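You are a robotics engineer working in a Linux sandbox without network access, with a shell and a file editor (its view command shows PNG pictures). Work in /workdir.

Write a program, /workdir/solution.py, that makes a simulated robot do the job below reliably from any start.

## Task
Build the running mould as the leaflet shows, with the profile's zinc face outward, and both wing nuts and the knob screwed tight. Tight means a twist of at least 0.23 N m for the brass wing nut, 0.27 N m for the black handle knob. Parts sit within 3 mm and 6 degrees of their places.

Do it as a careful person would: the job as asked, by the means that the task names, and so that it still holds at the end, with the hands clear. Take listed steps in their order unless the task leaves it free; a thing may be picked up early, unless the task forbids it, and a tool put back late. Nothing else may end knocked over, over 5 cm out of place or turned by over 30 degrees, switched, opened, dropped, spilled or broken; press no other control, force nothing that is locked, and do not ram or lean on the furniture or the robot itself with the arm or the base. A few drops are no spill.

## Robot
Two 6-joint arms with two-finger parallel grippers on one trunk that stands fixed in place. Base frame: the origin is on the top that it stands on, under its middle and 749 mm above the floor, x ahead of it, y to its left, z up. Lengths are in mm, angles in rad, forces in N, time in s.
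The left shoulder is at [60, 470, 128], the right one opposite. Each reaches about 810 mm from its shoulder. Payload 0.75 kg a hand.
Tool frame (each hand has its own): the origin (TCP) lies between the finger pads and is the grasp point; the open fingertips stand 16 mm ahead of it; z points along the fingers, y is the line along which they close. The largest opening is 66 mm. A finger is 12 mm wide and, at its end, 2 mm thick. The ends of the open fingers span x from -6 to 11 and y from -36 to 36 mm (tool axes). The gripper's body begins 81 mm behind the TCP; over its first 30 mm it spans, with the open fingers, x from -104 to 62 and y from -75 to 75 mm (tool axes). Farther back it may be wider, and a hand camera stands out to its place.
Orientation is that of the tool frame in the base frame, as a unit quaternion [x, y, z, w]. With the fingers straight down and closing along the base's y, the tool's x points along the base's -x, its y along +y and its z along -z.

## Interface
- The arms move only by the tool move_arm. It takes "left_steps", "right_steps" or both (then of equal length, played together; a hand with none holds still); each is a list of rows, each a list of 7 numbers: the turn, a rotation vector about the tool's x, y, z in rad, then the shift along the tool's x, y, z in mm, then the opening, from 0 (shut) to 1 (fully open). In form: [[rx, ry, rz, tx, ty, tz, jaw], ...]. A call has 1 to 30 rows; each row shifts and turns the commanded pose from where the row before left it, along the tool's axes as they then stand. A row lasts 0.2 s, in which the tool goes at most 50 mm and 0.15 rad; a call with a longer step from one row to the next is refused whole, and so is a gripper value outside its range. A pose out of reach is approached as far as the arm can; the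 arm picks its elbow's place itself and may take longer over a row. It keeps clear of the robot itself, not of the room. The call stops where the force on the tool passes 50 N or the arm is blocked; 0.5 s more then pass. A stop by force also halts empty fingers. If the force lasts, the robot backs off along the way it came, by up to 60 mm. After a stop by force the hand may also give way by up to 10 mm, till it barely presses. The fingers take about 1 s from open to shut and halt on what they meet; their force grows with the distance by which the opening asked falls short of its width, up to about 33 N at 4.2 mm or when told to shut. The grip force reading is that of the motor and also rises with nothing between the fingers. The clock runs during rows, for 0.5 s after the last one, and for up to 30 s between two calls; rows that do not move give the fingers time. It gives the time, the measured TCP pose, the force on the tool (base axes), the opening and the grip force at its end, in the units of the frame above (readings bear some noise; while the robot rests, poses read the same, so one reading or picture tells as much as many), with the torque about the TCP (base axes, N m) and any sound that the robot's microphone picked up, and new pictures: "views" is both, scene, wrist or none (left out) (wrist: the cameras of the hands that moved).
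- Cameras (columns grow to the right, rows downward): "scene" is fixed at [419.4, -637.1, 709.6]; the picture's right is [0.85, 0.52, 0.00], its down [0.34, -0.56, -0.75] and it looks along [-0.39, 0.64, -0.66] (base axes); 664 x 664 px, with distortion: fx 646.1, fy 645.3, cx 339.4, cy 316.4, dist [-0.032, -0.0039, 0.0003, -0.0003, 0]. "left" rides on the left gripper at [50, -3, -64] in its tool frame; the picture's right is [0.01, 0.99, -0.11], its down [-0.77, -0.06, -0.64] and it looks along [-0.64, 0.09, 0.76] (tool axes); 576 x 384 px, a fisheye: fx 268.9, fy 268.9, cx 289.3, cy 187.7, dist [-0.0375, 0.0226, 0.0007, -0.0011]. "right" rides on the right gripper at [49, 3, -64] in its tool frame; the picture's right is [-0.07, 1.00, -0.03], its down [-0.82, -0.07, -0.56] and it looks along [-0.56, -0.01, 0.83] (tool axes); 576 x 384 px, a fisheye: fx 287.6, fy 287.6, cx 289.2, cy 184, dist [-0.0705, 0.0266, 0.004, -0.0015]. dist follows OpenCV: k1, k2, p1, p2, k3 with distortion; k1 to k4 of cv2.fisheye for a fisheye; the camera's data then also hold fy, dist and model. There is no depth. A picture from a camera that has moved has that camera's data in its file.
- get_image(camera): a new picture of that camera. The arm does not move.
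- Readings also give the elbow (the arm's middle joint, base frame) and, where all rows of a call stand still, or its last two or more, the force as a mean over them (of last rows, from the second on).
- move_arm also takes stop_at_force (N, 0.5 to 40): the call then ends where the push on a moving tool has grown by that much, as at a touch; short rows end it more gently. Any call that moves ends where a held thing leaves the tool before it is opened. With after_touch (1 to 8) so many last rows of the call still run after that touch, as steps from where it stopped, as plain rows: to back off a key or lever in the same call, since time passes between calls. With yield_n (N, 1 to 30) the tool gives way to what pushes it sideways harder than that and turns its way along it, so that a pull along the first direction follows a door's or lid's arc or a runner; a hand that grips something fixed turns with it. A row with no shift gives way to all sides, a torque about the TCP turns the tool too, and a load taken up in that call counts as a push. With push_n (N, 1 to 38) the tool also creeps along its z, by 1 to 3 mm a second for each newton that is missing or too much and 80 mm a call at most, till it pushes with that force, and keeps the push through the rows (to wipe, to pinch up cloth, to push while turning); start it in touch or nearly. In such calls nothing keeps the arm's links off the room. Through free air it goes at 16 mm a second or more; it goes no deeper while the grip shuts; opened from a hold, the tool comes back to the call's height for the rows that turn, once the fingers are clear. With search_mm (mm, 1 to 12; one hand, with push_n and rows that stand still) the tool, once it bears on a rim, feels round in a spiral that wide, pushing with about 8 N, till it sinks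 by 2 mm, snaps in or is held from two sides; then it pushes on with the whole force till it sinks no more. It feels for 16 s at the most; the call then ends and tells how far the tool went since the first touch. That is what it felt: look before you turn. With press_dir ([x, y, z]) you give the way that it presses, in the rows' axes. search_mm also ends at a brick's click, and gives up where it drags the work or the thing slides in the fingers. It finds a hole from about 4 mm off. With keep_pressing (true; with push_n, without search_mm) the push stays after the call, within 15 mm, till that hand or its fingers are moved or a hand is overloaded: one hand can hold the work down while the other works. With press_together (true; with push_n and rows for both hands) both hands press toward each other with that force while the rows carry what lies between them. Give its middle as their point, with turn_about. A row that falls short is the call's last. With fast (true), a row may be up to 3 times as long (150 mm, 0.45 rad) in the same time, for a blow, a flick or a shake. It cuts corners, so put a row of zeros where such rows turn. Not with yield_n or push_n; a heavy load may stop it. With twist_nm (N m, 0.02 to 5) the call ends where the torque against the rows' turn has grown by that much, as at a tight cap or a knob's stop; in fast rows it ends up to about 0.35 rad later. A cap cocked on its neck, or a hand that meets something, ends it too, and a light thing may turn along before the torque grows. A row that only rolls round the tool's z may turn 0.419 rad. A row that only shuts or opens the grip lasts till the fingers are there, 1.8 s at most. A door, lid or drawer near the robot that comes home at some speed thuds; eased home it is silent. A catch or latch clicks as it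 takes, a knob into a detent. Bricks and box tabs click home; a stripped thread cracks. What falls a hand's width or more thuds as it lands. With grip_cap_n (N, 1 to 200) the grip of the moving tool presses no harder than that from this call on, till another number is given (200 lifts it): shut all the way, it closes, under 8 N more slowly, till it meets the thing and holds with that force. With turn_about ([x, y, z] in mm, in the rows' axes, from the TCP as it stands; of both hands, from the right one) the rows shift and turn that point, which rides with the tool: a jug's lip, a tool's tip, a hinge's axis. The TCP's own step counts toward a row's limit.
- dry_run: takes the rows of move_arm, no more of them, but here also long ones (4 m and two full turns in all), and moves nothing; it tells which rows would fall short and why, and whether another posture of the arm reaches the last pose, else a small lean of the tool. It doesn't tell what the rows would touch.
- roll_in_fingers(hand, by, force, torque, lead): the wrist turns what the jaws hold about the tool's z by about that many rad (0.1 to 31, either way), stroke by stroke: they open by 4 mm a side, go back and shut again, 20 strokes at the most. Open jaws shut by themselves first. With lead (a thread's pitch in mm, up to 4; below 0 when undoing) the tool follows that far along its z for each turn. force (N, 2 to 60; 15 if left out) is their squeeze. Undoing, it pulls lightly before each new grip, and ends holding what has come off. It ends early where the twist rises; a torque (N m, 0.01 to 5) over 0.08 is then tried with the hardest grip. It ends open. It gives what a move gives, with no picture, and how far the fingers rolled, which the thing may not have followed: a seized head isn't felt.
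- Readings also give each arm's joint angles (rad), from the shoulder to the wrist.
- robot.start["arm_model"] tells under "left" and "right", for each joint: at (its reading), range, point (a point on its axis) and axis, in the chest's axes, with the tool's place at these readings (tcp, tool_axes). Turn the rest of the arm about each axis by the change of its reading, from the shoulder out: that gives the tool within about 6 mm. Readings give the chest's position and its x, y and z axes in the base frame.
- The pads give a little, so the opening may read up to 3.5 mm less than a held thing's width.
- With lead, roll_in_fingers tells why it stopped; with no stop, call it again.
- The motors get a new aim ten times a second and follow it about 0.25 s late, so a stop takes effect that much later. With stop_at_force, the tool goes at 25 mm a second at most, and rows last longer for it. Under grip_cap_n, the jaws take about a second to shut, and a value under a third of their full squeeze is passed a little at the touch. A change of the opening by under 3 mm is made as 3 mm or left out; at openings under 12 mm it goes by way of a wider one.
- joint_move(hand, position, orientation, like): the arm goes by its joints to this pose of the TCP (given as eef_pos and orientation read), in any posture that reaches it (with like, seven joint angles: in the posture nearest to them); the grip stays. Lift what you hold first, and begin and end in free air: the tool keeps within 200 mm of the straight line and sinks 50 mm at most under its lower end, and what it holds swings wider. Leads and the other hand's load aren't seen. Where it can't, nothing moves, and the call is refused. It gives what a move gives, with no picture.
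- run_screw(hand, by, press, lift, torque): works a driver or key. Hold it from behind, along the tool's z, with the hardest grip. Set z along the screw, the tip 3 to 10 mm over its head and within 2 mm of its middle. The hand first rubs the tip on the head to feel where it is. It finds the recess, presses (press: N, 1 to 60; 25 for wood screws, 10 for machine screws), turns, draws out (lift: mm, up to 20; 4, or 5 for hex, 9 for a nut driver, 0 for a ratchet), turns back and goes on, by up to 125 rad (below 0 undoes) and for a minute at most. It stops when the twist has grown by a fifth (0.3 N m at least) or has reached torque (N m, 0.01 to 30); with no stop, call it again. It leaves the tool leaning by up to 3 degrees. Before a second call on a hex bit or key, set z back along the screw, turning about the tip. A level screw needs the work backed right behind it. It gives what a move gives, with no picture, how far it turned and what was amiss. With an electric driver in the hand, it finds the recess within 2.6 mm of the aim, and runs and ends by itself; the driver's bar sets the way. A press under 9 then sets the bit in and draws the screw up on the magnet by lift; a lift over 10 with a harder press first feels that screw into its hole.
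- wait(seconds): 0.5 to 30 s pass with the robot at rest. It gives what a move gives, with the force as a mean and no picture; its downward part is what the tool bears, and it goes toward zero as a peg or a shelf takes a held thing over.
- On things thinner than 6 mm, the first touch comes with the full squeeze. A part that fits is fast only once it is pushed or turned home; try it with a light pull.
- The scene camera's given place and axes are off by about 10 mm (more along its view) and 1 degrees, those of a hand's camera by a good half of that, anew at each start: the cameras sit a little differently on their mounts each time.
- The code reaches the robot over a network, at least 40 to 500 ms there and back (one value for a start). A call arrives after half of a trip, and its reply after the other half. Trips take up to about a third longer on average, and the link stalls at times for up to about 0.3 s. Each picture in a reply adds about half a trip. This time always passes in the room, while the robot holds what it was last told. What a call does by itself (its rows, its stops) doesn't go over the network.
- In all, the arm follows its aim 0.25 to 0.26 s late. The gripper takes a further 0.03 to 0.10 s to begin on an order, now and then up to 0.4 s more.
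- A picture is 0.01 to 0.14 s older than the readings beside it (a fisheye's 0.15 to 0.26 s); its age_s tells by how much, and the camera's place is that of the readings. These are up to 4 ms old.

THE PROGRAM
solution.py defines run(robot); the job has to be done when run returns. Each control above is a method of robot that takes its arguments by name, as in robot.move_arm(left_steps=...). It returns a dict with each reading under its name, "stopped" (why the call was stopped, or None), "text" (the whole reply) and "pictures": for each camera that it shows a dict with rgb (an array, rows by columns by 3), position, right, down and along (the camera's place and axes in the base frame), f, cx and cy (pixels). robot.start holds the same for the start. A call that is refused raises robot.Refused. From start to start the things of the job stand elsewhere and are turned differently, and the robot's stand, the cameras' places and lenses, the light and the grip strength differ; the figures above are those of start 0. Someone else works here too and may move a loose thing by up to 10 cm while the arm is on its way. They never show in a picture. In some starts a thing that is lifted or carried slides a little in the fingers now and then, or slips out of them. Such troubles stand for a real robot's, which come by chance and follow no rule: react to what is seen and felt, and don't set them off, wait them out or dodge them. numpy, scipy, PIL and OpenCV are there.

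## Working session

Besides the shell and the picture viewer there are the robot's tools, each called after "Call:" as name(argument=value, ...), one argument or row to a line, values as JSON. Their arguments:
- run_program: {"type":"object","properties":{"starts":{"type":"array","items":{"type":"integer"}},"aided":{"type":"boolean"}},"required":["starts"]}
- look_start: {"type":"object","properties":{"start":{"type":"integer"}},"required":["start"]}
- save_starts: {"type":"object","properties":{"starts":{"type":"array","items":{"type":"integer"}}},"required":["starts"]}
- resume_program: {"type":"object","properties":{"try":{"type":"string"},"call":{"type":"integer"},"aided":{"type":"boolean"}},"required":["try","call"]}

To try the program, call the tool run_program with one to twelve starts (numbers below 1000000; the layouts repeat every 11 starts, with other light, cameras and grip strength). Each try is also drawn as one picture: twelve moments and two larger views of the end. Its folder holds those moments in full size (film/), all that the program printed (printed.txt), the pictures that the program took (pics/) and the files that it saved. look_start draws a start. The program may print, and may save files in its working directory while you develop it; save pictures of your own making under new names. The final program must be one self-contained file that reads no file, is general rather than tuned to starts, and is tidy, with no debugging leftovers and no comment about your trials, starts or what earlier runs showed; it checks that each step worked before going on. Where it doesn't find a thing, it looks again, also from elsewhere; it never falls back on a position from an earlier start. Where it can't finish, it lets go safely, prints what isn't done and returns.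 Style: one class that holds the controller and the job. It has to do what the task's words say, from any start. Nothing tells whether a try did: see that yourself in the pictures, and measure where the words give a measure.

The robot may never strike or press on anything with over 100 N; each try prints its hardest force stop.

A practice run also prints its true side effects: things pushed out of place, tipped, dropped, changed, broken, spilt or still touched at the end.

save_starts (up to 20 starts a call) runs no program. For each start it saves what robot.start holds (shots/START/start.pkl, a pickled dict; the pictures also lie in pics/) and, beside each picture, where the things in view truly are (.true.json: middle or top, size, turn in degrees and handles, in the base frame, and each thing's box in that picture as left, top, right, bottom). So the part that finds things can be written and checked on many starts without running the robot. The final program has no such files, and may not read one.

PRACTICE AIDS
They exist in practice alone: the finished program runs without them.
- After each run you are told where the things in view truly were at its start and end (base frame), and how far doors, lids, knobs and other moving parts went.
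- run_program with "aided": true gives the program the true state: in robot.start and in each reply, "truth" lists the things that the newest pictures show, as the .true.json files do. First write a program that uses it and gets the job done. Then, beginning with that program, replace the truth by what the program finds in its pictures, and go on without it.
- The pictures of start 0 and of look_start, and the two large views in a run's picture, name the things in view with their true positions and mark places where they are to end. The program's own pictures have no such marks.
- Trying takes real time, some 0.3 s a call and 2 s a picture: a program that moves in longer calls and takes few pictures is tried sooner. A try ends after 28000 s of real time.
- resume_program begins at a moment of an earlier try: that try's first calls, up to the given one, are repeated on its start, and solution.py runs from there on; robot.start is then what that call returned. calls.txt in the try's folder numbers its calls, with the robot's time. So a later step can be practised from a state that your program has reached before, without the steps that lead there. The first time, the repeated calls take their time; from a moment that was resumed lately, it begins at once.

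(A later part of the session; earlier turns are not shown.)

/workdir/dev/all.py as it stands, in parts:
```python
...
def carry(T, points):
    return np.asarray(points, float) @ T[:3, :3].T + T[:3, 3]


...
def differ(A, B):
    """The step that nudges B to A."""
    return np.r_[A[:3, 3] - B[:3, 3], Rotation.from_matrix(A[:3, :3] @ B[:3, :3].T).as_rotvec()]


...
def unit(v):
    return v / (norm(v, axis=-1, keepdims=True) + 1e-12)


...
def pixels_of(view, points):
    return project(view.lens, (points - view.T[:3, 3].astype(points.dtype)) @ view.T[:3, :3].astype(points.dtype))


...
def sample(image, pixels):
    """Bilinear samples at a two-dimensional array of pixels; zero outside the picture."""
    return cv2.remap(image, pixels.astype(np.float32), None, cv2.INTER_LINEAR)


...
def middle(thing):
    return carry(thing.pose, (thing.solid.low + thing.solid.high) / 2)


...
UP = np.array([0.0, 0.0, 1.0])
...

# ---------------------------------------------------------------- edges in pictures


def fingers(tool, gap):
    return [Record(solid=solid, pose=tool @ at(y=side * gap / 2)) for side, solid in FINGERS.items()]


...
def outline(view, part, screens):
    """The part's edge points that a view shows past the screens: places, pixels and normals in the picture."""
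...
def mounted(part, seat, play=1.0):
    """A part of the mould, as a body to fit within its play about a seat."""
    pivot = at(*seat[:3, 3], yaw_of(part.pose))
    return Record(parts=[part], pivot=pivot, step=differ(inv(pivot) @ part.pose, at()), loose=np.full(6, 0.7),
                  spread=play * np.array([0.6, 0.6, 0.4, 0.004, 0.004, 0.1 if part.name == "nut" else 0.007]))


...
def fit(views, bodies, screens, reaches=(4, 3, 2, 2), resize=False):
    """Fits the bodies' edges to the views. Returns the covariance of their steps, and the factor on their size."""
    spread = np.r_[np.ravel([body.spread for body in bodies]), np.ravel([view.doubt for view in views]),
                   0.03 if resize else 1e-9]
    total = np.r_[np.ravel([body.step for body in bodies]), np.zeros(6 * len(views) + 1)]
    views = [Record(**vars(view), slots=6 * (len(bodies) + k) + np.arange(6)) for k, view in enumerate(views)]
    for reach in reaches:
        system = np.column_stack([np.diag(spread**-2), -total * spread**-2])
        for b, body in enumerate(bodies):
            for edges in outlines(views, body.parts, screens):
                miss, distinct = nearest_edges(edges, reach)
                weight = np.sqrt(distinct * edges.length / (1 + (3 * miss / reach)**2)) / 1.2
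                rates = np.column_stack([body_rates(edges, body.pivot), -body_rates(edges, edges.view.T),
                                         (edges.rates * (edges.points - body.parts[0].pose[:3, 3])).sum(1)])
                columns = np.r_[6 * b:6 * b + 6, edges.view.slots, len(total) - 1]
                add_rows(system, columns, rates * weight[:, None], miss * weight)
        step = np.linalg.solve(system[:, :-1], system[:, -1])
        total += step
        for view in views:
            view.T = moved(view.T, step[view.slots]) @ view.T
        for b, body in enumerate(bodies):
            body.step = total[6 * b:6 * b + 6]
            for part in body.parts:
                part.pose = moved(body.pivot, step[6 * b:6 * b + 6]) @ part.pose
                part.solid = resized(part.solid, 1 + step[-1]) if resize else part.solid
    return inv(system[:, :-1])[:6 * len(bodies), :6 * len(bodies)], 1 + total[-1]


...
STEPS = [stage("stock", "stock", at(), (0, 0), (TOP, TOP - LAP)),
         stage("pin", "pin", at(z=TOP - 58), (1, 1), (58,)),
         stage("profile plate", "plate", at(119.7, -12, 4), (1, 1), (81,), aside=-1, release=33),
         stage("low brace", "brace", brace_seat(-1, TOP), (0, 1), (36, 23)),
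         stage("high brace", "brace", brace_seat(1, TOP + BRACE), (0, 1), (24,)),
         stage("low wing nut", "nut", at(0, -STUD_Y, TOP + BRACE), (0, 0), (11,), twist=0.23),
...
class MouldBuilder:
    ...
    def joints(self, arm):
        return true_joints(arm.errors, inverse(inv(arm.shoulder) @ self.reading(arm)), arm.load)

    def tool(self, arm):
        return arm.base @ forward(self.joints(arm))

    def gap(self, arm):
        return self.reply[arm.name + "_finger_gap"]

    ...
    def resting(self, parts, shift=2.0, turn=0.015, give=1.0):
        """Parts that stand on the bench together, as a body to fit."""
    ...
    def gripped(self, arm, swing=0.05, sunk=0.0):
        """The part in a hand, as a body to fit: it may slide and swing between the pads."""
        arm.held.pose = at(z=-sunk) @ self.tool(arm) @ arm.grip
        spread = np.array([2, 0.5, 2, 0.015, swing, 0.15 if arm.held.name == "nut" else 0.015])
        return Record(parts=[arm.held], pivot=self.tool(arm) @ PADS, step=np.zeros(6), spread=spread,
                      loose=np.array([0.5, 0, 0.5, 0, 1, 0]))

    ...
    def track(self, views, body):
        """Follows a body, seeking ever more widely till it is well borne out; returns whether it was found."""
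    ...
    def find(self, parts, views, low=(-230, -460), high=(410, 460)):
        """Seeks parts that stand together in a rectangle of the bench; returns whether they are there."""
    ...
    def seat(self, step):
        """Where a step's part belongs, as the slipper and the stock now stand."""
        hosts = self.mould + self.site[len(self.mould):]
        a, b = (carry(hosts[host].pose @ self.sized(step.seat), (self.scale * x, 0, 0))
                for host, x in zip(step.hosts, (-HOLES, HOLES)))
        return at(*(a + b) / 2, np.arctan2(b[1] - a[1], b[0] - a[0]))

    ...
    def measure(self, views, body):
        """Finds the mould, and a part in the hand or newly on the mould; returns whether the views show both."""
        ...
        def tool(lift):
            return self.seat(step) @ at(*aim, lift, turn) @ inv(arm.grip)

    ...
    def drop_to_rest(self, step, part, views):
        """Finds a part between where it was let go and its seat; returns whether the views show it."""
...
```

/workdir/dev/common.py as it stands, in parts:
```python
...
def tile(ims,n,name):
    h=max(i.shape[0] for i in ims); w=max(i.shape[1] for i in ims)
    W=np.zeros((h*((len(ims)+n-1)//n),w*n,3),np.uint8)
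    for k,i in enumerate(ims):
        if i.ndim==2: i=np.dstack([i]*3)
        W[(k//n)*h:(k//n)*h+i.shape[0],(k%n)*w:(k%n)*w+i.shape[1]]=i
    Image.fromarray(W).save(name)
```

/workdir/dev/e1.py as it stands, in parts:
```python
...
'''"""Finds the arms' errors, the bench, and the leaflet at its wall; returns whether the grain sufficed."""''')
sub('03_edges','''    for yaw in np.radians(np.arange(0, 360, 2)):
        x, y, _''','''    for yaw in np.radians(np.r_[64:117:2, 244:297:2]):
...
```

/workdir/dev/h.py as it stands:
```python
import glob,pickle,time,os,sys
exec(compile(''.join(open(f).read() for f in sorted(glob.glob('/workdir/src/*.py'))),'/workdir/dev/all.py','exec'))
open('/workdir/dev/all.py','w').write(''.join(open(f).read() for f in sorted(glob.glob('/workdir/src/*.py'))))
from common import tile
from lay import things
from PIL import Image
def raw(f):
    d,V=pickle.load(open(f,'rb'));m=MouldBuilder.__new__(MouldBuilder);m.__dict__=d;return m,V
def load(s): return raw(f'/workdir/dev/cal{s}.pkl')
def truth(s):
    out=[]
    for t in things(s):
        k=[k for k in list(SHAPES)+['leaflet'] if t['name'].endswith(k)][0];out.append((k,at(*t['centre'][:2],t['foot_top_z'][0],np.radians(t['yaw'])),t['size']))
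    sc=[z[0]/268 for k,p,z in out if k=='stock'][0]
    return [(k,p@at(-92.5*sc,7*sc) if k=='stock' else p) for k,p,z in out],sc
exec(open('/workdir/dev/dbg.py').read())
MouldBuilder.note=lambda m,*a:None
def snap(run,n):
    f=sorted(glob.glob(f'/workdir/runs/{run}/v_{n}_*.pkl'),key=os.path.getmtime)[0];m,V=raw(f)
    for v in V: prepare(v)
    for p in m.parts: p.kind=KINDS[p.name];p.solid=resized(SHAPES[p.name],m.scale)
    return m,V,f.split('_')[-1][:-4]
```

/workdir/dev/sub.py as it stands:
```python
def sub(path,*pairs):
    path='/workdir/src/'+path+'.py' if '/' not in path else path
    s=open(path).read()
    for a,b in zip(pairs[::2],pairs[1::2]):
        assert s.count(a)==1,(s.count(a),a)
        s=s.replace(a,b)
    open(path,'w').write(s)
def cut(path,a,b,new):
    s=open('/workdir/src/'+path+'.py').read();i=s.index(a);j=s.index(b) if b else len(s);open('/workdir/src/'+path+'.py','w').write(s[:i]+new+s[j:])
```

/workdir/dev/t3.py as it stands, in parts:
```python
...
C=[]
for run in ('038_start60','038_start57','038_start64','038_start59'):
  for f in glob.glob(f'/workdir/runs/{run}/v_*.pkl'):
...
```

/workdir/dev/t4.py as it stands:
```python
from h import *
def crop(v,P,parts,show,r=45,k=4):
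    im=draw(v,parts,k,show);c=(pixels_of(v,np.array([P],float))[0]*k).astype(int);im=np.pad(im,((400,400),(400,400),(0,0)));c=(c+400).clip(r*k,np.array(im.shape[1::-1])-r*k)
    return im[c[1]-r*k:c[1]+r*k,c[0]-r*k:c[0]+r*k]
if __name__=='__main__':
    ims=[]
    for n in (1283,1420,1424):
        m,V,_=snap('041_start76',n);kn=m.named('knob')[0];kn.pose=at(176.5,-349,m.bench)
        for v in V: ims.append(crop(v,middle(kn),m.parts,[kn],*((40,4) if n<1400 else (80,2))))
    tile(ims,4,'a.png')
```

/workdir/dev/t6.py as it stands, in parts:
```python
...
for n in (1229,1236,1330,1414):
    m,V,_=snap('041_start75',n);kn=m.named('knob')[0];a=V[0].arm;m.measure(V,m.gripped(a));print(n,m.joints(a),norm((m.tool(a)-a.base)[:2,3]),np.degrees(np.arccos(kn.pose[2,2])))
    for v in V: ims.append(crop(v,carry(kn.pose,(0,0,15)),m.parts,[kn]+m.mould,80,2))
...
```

View /workdir/dev/a.png

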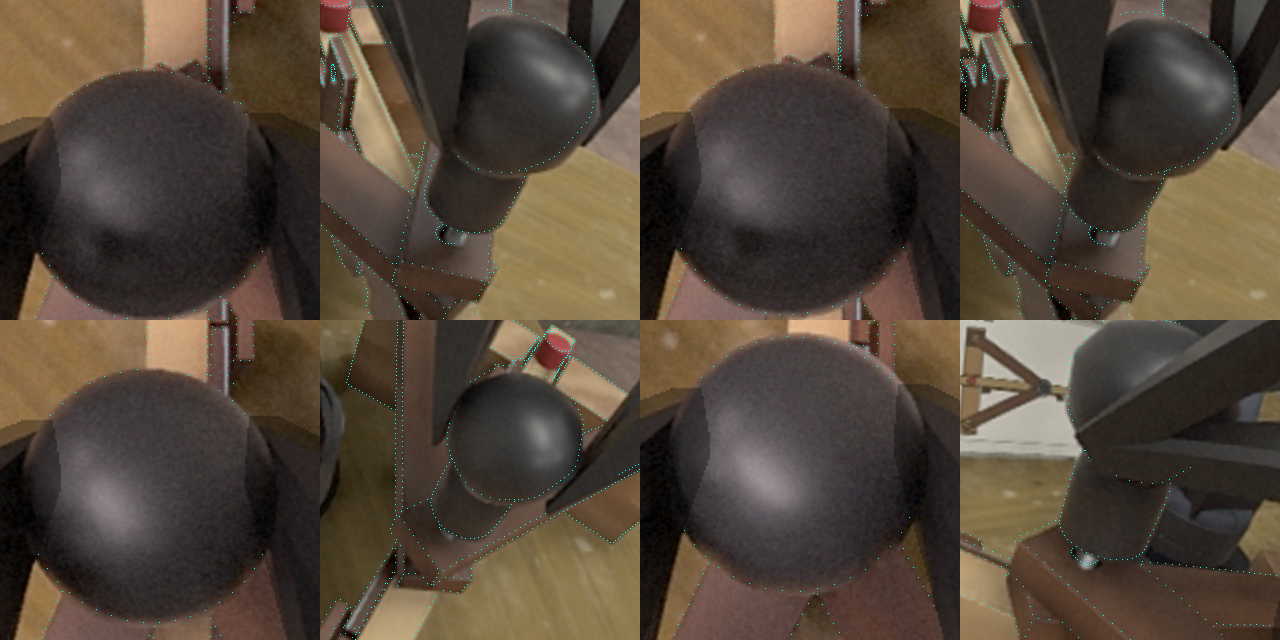

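```bash
cd /workdir && python3 - <<'EOF'
import glob,re
for r in sorted(glob.glob('runs/03[78]_start*')+glob.glob('runs/041_start*')):
    L=open(r+'/log.txt').read()
    if 'take knob' not in L: continue
    L=L[L.rindex('== checkpoint high wing nut'):];i=L.index('take knob');L=L[i:L.find('inserted knob')]
    w=re.search(r'watcher \w+ (\[.*\])',L).group(1);o=re.findall(r'off (\[.*?\]) (\[.*?\])',L);t=re.findall(r'TRUE knob.*tilt (\d+)',L)
    print(r[-2:],L.split('\n')[0].split()[5][:-3],w,'first tilt',o[0][1],'true',' '.join(t[:6]),'looks',len(o),'last',o[-1][0])
EOF
grep -o "{'name': 'black[^}]*}" runs/040_start58/log.txt
```

```text
44 0 [110.9 -149.3 -8.9] first tilt [-18.5 13.3 -2.5] true 1 1 0 looks 4 last [-0.5 0.1 5.9]
45 0 [74.2 -116.7 -34.9] first tilt [13.6 -10.7 7.4] true 1 0 0 looks 3 last [-0.2 0.2 7.5]
46 0 [122.7 -136.0 -32.5] first tilt [12.4 -2.3 8.0] true 1 1 0 looks 3 last [2.3 0.6 5.1]
47 0 [201.9 -76.5 -3.0] first tilt [5.1 -9.7 -4.0] true 0 1 0 looks 3 last [0.0 0.2 6.4]
48 0 [161.3 -99.9 -9.1] first tilt [7.0 1.4 1.4] true 0 0 0 looks 3 last [-0.1 0.3 6.8]
50 20 [-12.2 -169.6 -56.7] first tilt [-5.9 7.8 -4.9] true 1 1 0 looks 3 last [0.0 0.0 6.7]
51 0 [211.7 9.3 2.6] first tilt [-16.3 -21.8 7.3] true 1 0 looks 3 last [-1.1 0.1 6.0]
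52 10 [117.9 -121.5 14.3] first tilt [-7.6 -19.9 -3.4] true 1 1 0 looks 4 last [-1.0 -0.1 6.0]
53 20 [67.0 -155.9 -34.3] first tilt [-23.2 23.3 -0.2] true 1 2 3 1 looks 6 last [1.1 1.5 6.9]
54 20 [80.7 -135.6 -40.6] first tilt [69.1 10.3 -4.2] true 4 1 0 looks 4 last [-0.1 -0.3 5.8]
55 20 [102.8 77.8 0.5] first tilt [-47.3 17.8 -0.1] true 2 3 0 looks 8 last [0.5 0.2 5.6]
56 10 [159.0 -9.3 13.1] first tilt [-40.2 10.4 8.4] true 1 2 1 looks 6 last [-0.5 -1.6 6.0]
57 0 [-125.7 -69.9 -27.5] first tilt [24.3 -1.1 6.7] true 2 1 0 looks 3 last [0.3 0.2 5.5]
58 0 [-90.5 148.3 -24.3] first tilt [-4.7 -6.5 3.2] true 0 0 looks 2 last [-0.1 0.2 6.6]
59 0 [2.3 170.0 -72.2] first tilt [3.2 3.7 0.4] true 1 1 0 looks 4 last [-0.1 0.1 6.5]
60 10 [135.7 27.4 -21.3] first tilt [1.1 -2.1 3.8] true 1 1 looks 2 last [-0.8 -1.1 6.3]
61 10 [-116.3 67.0 -25.8] first tilt [-4.2 -5.8 0.4] true 1 1 0 looks 4 last [-0.6 -0.0 6.9]
62 0 [110.5 126.9 3.2] first tilt [0.3 -4.8 0.1] true 0 1 0 looks 3 last [-0.9 -0.1 6.2]
63 20 [142.6 -4.0 -42.4] first tilt [-19.5 17.1 0.0] true 1 1 0 looks 5 last [0.7 -0.0 6.1]
64 20 [132.3 -31.5 -48.4] first tilt [-15.9 7.1 -3.8] true 1 1 0 looks 3 last [0.9 0.3 6.5]
65 0 [71.0 147.9 -0.6] first tilt [-2.8 -4.2 0.8] true 1 1 0 looks 4 last [0.4 1.6 7.4]
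66 0 [135.3 -56.1 -11.0] first tilt [2.2 -0.2 2.7] true 1 0 looks 2 last [-0.3 -0.3 5.7]
67 30 [148.3 -10.6 -26.1] first tilt [-59.9 17.8 3.6] true 1 4 1 looks 6 last [1.2 1.0 8.5]
69 0 [202.7 -80.7 -42.7] first tilt [-1.3 -8.0 0.4] true 0 0 0 looks 4 last [0.1 0.1 6.5]
70 0 [116.9 -131.7 -12.7] first tilt [-21.2 -11.4 -0.2] true 1 1 0 looks 3 last [-0.1 -0.1 6.3]
71 0 [-61.5 -125.2 -48.3] first tilt [-12.3 17.4 2.8] true 1 0 looks 3 last [-0.2 -0.5 7.0]
72 30 [126.3 21.8 18.7] first tilt [-38.6 6.1 2.1] true 1 1 0 looks 3 last [0.5 -0.3 6.7]
73 20 [-97.9 -74.3 -26.3] first tilt [4.5 -29.2 6.0] true 2 1 1 0 looks 6 last [-0.5 -0.3 5.5]
74 30 [124.9 78.2 -30.9] first tilt [-31.6 0.2 -3.0] true 2 0 0 looks 3 last [-0.0 -0.5 6.4]
75 20 [99.4 65.3 -18.3] first tilt [-40.4 37.8 5.1] true 0 3 3 5 6 2 looks 30 last [0.6 -0.3 7.0]
{'name': 'black handle knob', 'centre': [140.0, -17.0, 132.0], 'size': [37.0, 37.0, 54.0], 'yaw': -153.0, 'tilt': 0, 'foot_top_z': [105.0, 159.0]}
```

```bash
cd /workdir/dev && cat > t7.py <<'EOF'
from t4 import *
import re
C=[]
for r in sorted(glob.glob('/workdir/runs/03[78]_start*')+glob.glob('/workdir/runs/041_start*')):
    L=open(r+'/log.txt').read();k=re.search(r'(\d+) == checkpoint inserted knob',L)
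    if not k: continue
    n=int(re.search(r'(\d+) rest',L[k.end():]).group(1));f=glob.glob(f'{r}/v_{n}_*.pkl')[0];m,V=raw(f);e=V[1].T[:3,3]-middle(m.errand.part)
    C.append((e[2]/norm(e),norm(e),os.path.basename(r),n))
ims=[]
for el,d,r,n in sorted(C)[:6]:
    m,V,_=snap(r,n);kn=m.errand.part;m.drop_to_rest(STEPS[7],kn,V);v=V[1];c=middle(kn)
    body=mounted(kn,kn.pose,4);body.spread[3:]=.002;fit([v],[body],m.parts)
    e=v.T[:3,3]-c;dd=unit(e);u=unit(np.cross(UP,dd));w=np.cross(dd,u)
    X,Y=np.meshgrid(np.arange(-26,26,.125),np.arange(-36,36,.125));im=sample((255*(v.lens['rgb']/255)**.6).astype(np.uint8),pixels_of(v,c+X[...,None]*u-Y[...,None]*w))
    P=outline(v,kn,m.parts).points-c;k=norm(e)/(norm(e)-P@dd)
    for p in np.c_[(k*(P@u)+26)*8,(-k*(P@w)+36)*8].astype(int): cv2.circle(im,p,1,(0,255,255),-1)
    ims.append(im);print(r,n,round(el,2),round(d))
tile(ims,3,'a.png')
EOF
python3 t7.py
```

```text
037_start47 1445 0.2 217
037_start51 2038 0.2 211
038_start62 1930 0.22 170
038_start65 1319 0.24 170
037_start44 1274 0.25 190
037_start52 1263 0.25 174
```

View /workdir/dev/a.png

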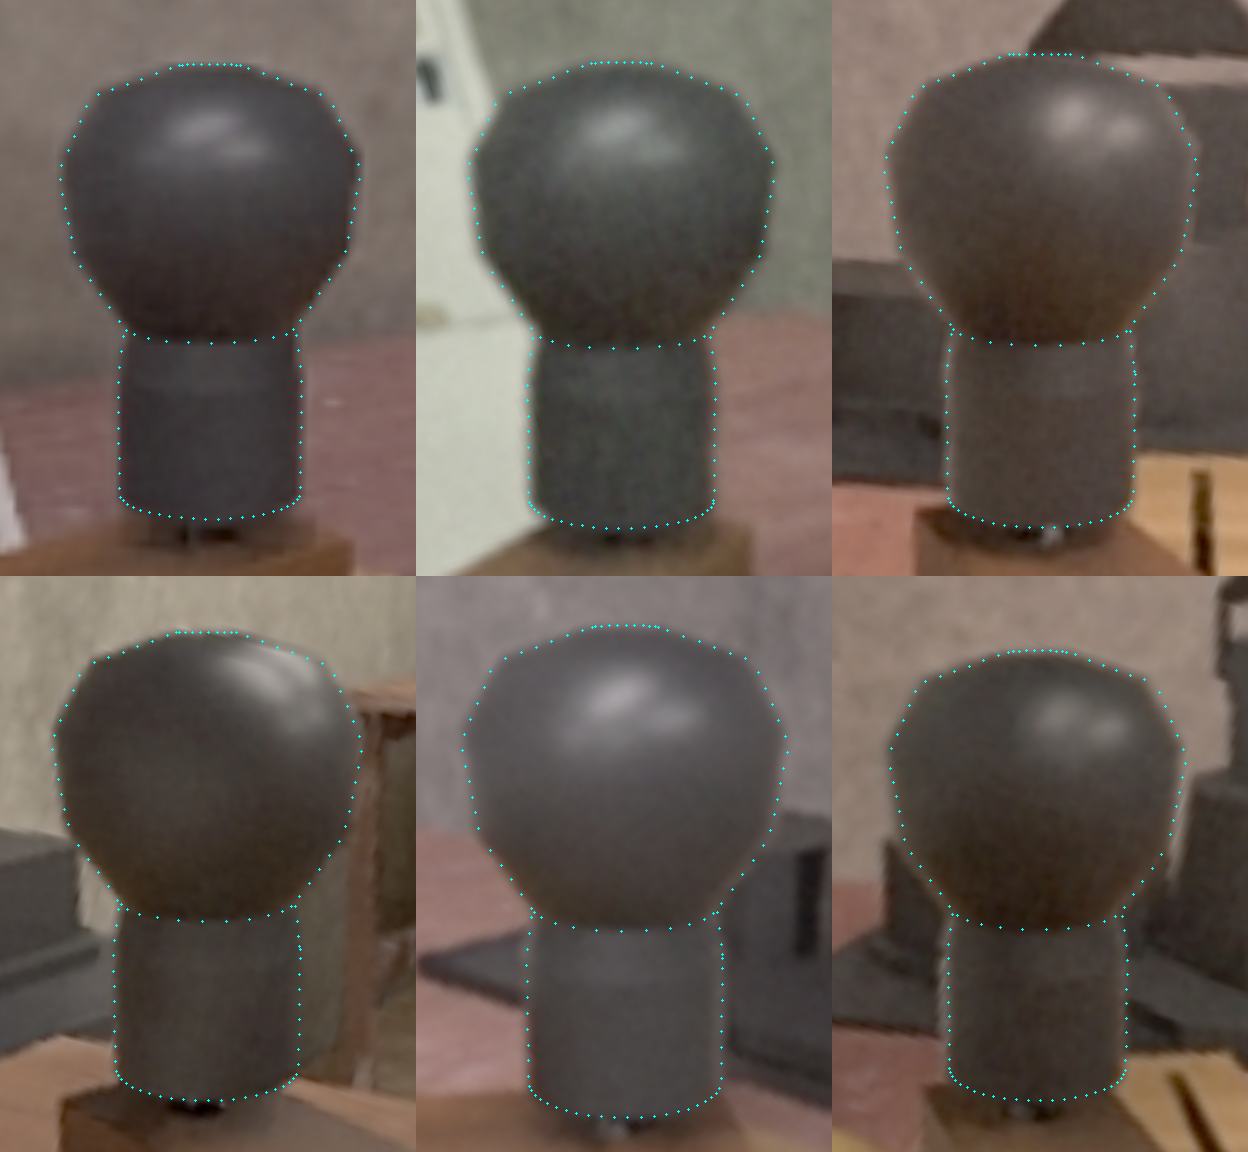

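```bash
cd /workdir/dev && python3 - <<'EOF'
from sub import *
sub('03_edges','''                weight = np.sqrt(distinct * edges.length / (1 + (3 * miss / reach)**2)) / 1.2
''','''                blurred = np.maximum(1.2, SHAPE_ERROR * norm(edges.rates, axis=1))
                weight = np.sqrt(distinct * edges.length / (1 + (3 * miss / reach)**2)) / blurred
''','''in pictures

''','''in pictures

SHAPE_ERROR = 0.0
''')
EOF
cat > t8.py <<'EOF'
from h import *
import re,h
for r in ['037_start53','038_start55','038_start56','041_start67','041_start72','041_start74','041_start75','038_start63','037_start51','038_start60']:
    L=open(f'/workdir/runs/{r}/log.txt').read();L=L[L.rindex('== checkpoint high wing nut'):];n=int(re.search(r'(\d+) off',L).group(1));out=[]
    for e,use in ((0,[0,1]),(.5,[0,1]),(1,[0,1]),(0,[0]),(0,[1])):
        h.SHAPE_ERROR=e;m,V,_=snap(r,n);a=V[0].arm;b=m.gripped(a);p0=a.held.pose;m.measure([V[i] for i in use],b) if len(use)>1 else m.track([V[i] for i in use],b)
        out.append('%4.0f'%(1e3*differ(a.held.pose,p0)[3:]@m.tool(a)[:3,1]))
    print(r,*out,'prior tilt %.0f'%(1e3*np.cross(UP,p0[:3,2])@m.tool(a)[:3,1]),'vs pick %.0f'%(1e3*differ(a.grip,inv(m.errand.grasp))[4]))
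EOF
python3 t8.py
```

```text
037_start53   33   40   40   -4   47 prior tilt -5 vs pick -19
038_start55   49   51   49   -9   11 prior tilt 0 vs pick -14
038_start56  -80   36  -28   38    5 prior tilt 3 vs pick -29
041_start67   65   58   42   15  -22 prior tilt -4 vs pick -7
041_start72   31   21   15   -5   -7 prior tilt 6 vs pick -12
041_start74   28   26   22   -6   13 prior tilt 2 vs pick -6
041_start75   55   54   46  -28   -6 prior tilt -0 vs pick -18
038_start63   26   32   31  -25    7 prior tilt -2 vs pick -29
037_start51   25   25   20   25   -2 prior tilt 2 vs pick -22
038_start60   -1   -2    4  -12   -3 prior tilt -1 vs pick -19
```

```bash
cd /workdir/dev && cat > t9.py <<'EOF'
from t4 import *
import re,h
ims=[]
for r in ['037_start53','038_start55','038_start56','041_start67','041_start75','038_start60']:
    L=open(f'/workdir/runs/{r}/log.txt').read();L=L[L.rindex('== checkpoint high wing nut'):];n=int(re.search(r'(\d+) off',L).group(1));out=[]
    for k in (0,1):
        m,V,_=snap(r,n);a=V[0].arm;b=m.gripped(a,.005);p0=a.held.pose;b.spread[:3]=3 if k else 1
        if k: ims.append(crop(V[1],carry(p0,(0,0,25)),m.parts+fingers(m.tool(a),m.gap(a)),[a.held]+m.mould,80,3))
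        m.track([V[k]],b);out.append(carry(a.held.pose,(0,0,42))-carry(p0,(0,0,42)))
        s0=m.seat(STEPS[7]);ok=m.track([V[k]],m.resting(m.mould,give=3));out.append((m.seat(STEPS[7])-s0)[:3,3])
    print(r,'own ball/mould',out[0].round(1),out[1].round(1),'watcher ball/mould',out[2].round(1),out[3].round(1),m.joints(a))
tile(ims,3,'a.png')
EOF
python3 t9.py
```

```text
037_start53 own ball/mould [ 0.4 -0.1  0.1] [-0.5 -0.3 -0.7] watcher ball/mould [-0.5  1.4 -2. ] [-0.1 -0.8 -0.3] [-1.43  0.58  0.95 -0.28  1.38 -2.28]
038_start55 own ball/mould [ 0.5  0.  -0.4] [ 0.3  0.3 -0.3] watcher ball/mould [-1.  -1.5 -0.3] [ 0.2 -0.4 -0.4] [-1.46  0.55  0.99 -0.21  1.31 -2.48]
038_start56 own ball/mould [ 0.5  1.1 -1.2] [0.  0.6 0.4] watcher ball/mould [ 0.4  0.1 -1.8] [-0.3  0.2 -0.5] [-1.45  0.59  0.92 -0.14  1.48 -2.51]
041_start67 own ball/mould [-0.2 -0.1 -0.6] [-0.4 -0.8 -0.3] watcher ball/mould [ 1.   0.1 -4.1] [-0.  -1.2 -0.7] [-1.56  0.67  0.88 -0.28  1.14 -2.56]
041_start75 own ball/mould [0.1 0.  0.3] [-0.5  0.6 -0.6] watcher ball/mould [-0.6 -1.8 -0.5] [-0.  -0.4 -1. ] [-1.47  0.66  0.83 -0.26  1.4  -2.34]
038_start60 own ball/mould [ 0.2  0.8 -0.5] [0.5 0.5 0.1] watcher ball/mould [-0.2 -1.3 -0.3] [ 0.8 -0.2 -0.7] [-1.46  0.66  0.81 -0.11  1.51 -2.52]
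```

View /workdir/dev/a.png

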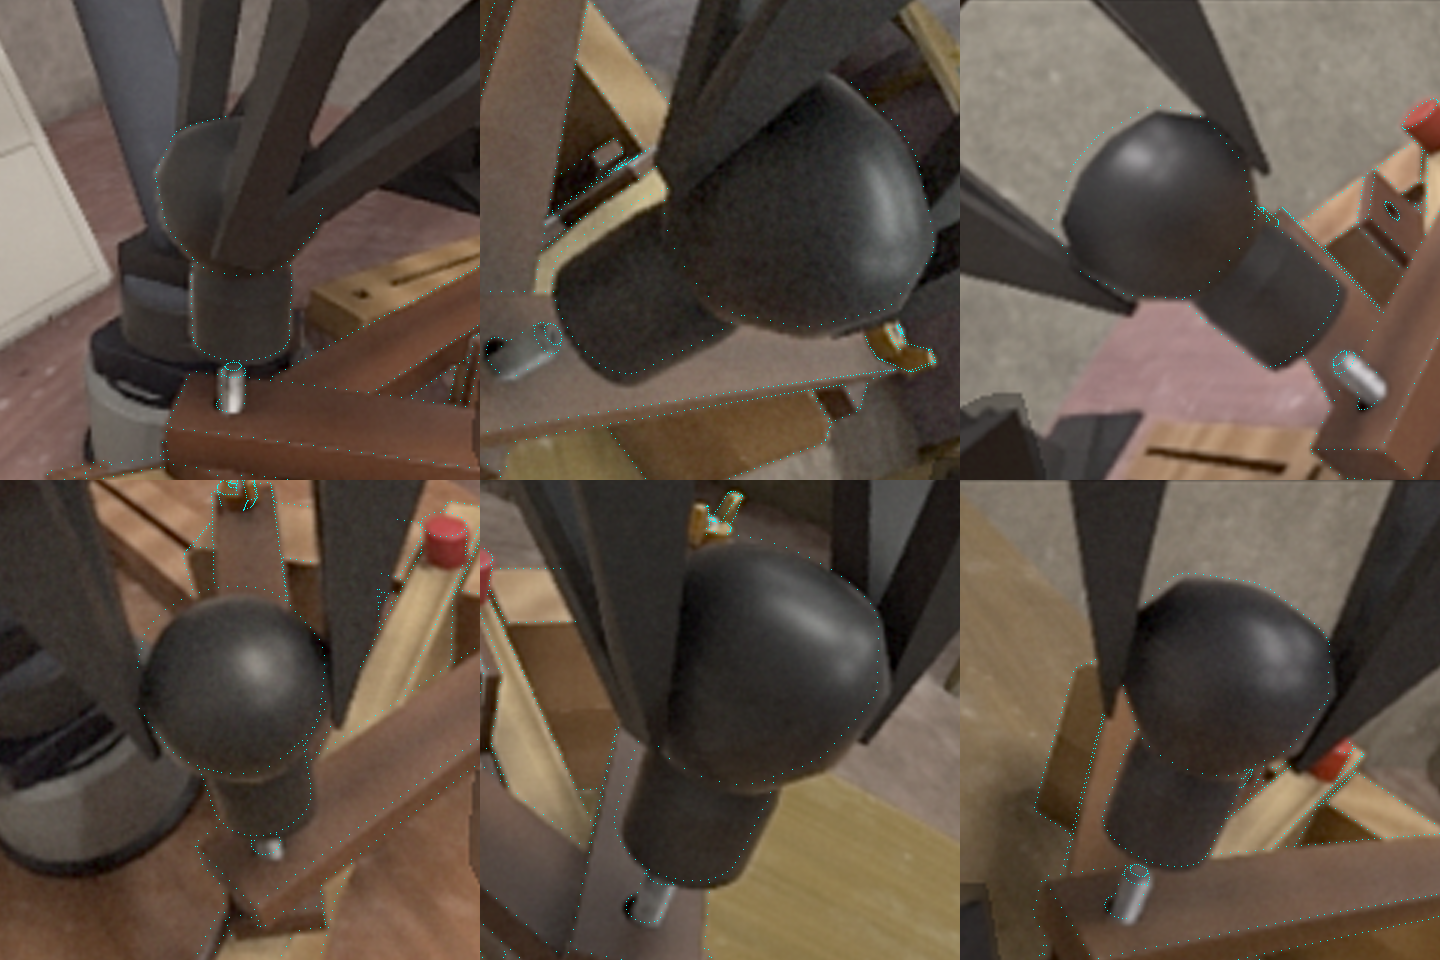

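```bash
cd /workdir && wc -l src/*.py && ls && ls dev
```

```text
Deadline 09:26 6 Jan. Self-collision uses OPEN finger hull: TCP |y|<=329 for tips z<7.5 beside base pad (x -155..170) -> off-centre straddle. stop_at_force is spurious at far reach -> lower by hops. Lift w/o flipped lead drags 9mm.
Thread torque rises ~0.3-0.8 Nm/rad after seat. Troubles seen: start19 stock slid 10mm; start12 plate left fingers twice at end of lift (fell back in slot).
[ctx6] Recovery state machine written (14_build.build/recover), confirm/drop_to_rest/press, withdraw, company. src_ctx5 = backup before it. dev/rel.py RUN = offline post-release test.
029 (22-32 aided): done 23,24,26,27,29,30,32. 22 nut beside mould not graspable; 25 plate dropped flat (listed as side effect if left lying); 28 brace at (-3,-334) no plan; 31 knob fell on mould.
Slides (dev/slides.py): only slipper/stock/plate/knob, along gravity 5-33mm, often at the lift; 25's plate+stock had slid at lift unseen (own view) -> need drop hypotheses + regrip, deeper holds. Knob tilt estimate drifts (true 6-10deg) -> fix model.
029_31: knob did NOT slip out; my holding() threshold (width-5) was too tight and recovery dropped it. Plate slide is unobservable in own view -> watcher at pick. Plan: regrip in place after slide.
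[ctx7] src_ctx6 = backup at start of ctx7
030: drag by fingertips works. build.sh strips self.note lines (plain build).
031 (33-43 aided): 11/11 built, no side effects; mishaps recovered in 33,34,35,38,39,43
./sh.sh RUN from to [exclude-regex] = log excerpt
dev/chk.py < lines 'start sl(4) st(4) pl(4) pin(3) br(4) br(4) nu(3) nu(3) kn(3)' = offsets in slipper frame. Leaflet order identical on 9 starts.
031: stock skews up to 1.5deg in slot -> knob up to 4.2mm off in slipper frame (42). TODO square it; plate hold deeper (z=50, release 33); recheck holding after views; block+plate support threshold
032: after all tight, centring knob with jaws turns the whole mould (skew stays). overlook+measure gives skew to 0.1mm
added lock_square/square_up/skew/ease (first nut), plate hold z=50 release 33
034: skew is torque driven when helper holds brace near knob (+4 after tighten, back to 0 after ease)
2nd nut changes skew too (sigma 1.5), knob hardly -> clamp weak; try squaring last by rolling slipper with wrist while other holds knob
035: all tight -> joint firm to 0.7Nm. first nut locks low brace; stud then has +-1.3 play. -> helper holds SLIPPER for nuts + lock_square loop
036: helper on slipper end -> skew <=1.0 x4; square_up works. Next: cut memory peak (eval may run 12 parallel in 4GB)
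SIFT tiled -> peak 280MB; flock removed from log.py
[ctx8] src_ctx7 = backup at start of ctx8. 037 (44-54 aided): 10/11; 49 failed: plan_aside None for in-the-way part
dev/sim.py RUNS = offline planning sim from set_up ckpts (teleports). rehearsal now checks that in-the-way parts can be gripped
dev/syn.py 'range(a,b)' = planning sim on synthetic layouts (print only FAILs! ~20s each); why.py SEEDS draws them
nut slants +-0.5, slipper tilts, mast balls tightened: synthetic 120/120 plan
038 (55-65 aided): 62 knob not tight/no room; 58 side effect 'slipper hangs over the edge'; 63 force stop 61N; 55 brace x3; 60 nut straddle x3
038_63: route via swung hand to (-401,-295,630) -> 61N stop (wall behind leaflet not modelled). 62: knob walked out of pads at 0.45Nm -> stop tighten earlier/regrip
TODO ctx8: room bounds box (x -310..490, open side +200, |y|<645); leaflet misfound in 63 (yaw 156); whole footprint on bench; tighten regrip; check retained tightness
55: fingertip friction drag slid off brace (moved 1-4mm only, pressed bench 34N) -> add off-centre grip. 60: nut straddle stopped 4.1mm short x3
[ctx9] src_ctx8 = backup at start of ctx9 (state run in 038)
DONE ctx9: walls, leaflet yaw, footprint on bench
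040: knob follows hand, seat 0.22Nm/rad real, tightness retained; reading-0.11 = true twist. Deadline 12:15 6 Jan
DONE ctx9: rail balls (cause of 60's nut stop), tighten peak/regrip, draw_in for braces
041 (66-76 aided): 8/11; 68 nut moved to (2,-80) by mast: no grip; 75 knob doesn't go in/no room/not seen; 76 knob moved to (179,-350) not found
76: knob found moved 84mm AND upside down at approach (first time knob was moved) -> consider righting by +-45deg regrasps
    19 src/00_head.py
   175 src/01_geom.py
   163 src/02_shapes.py
   236 src/03_edges.py
   122 src/04_calib.py
    81 src/05_job.py
   198 src/10_motion.py
   202 src/11_sight.py
   226 src/12_plan.py
   420 src/13_hand.py
   142 src/14_build.py
     3 src/99_run.py
  1987 total
build.sh
dev
dev.sh
lg.sh
pics
runs
sh.sh
shots
solution.py
src
src_ctx4
src_ctx5
src_ctx6
src_ctx7
src_ctx8
src_old
start0
B_004_start10.pkl
B_004_start2.pkl
J_004_start10.pkl
J_004_start2.pkl
__pycache__
a.png
a0.png
a6.png
all.py
b.png
ba.py
ba_004_start10.pkl
ba_004_start2.pkl
c.png
c2.py
c_004_start10.pkl
c_004_start2.pkl
cal.py
cal0.pkl
cal1.pkl
cal10.pkl
cal2.pkl
cal3.pkl
cal4.pkl
cal5.pkl
cal6.pkl
cal7.pkl
cal8.pkl
cal9.pkl
chk.py
common.py
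ctl.py
ctl2.py
ctl3.py
dbg.py
design.py
det.py
dims.py
dims2.py
dry.py
dry2.py
dryD.pkl
e1.py
e2.py
e3.py
found0.pkl
found1.pkl
found10.pkl
found2.pkl
found3.pkl
found4.pkl
found5.pkl
found6.pkl
found7.pkl
found8.pkl
found9.pkl
h.py
hull.py
ins.py
kin.py
lay.py
leaf.py
leaf2.py
lock0
lock1
lock2
log.py
mast.py
mem.py
mem2.py
mem3.py
mos.py
nutmap.py
o1.txt
o2.txt
ortho.py
pba.py
pba_004_start10.pkl
pba_004_start2.pkl
pic.py
r1.py
r2.py
r3.py
rel.py
rob.py
s1.txt
s2.txt
sc0.png
sc1.png
sc2.png
sim.py
site_.py
sites.sh
skew.py
skew2.py
slides.py
sub.py
syn.py
t.py
t1.py
t2.py
t3.py
t4.py
t49.py
t5.py
t6.py
t7.py
t8.py
t81.py
t9.py
v.py
why.py
y1.txt
y2.txt
z.py
```

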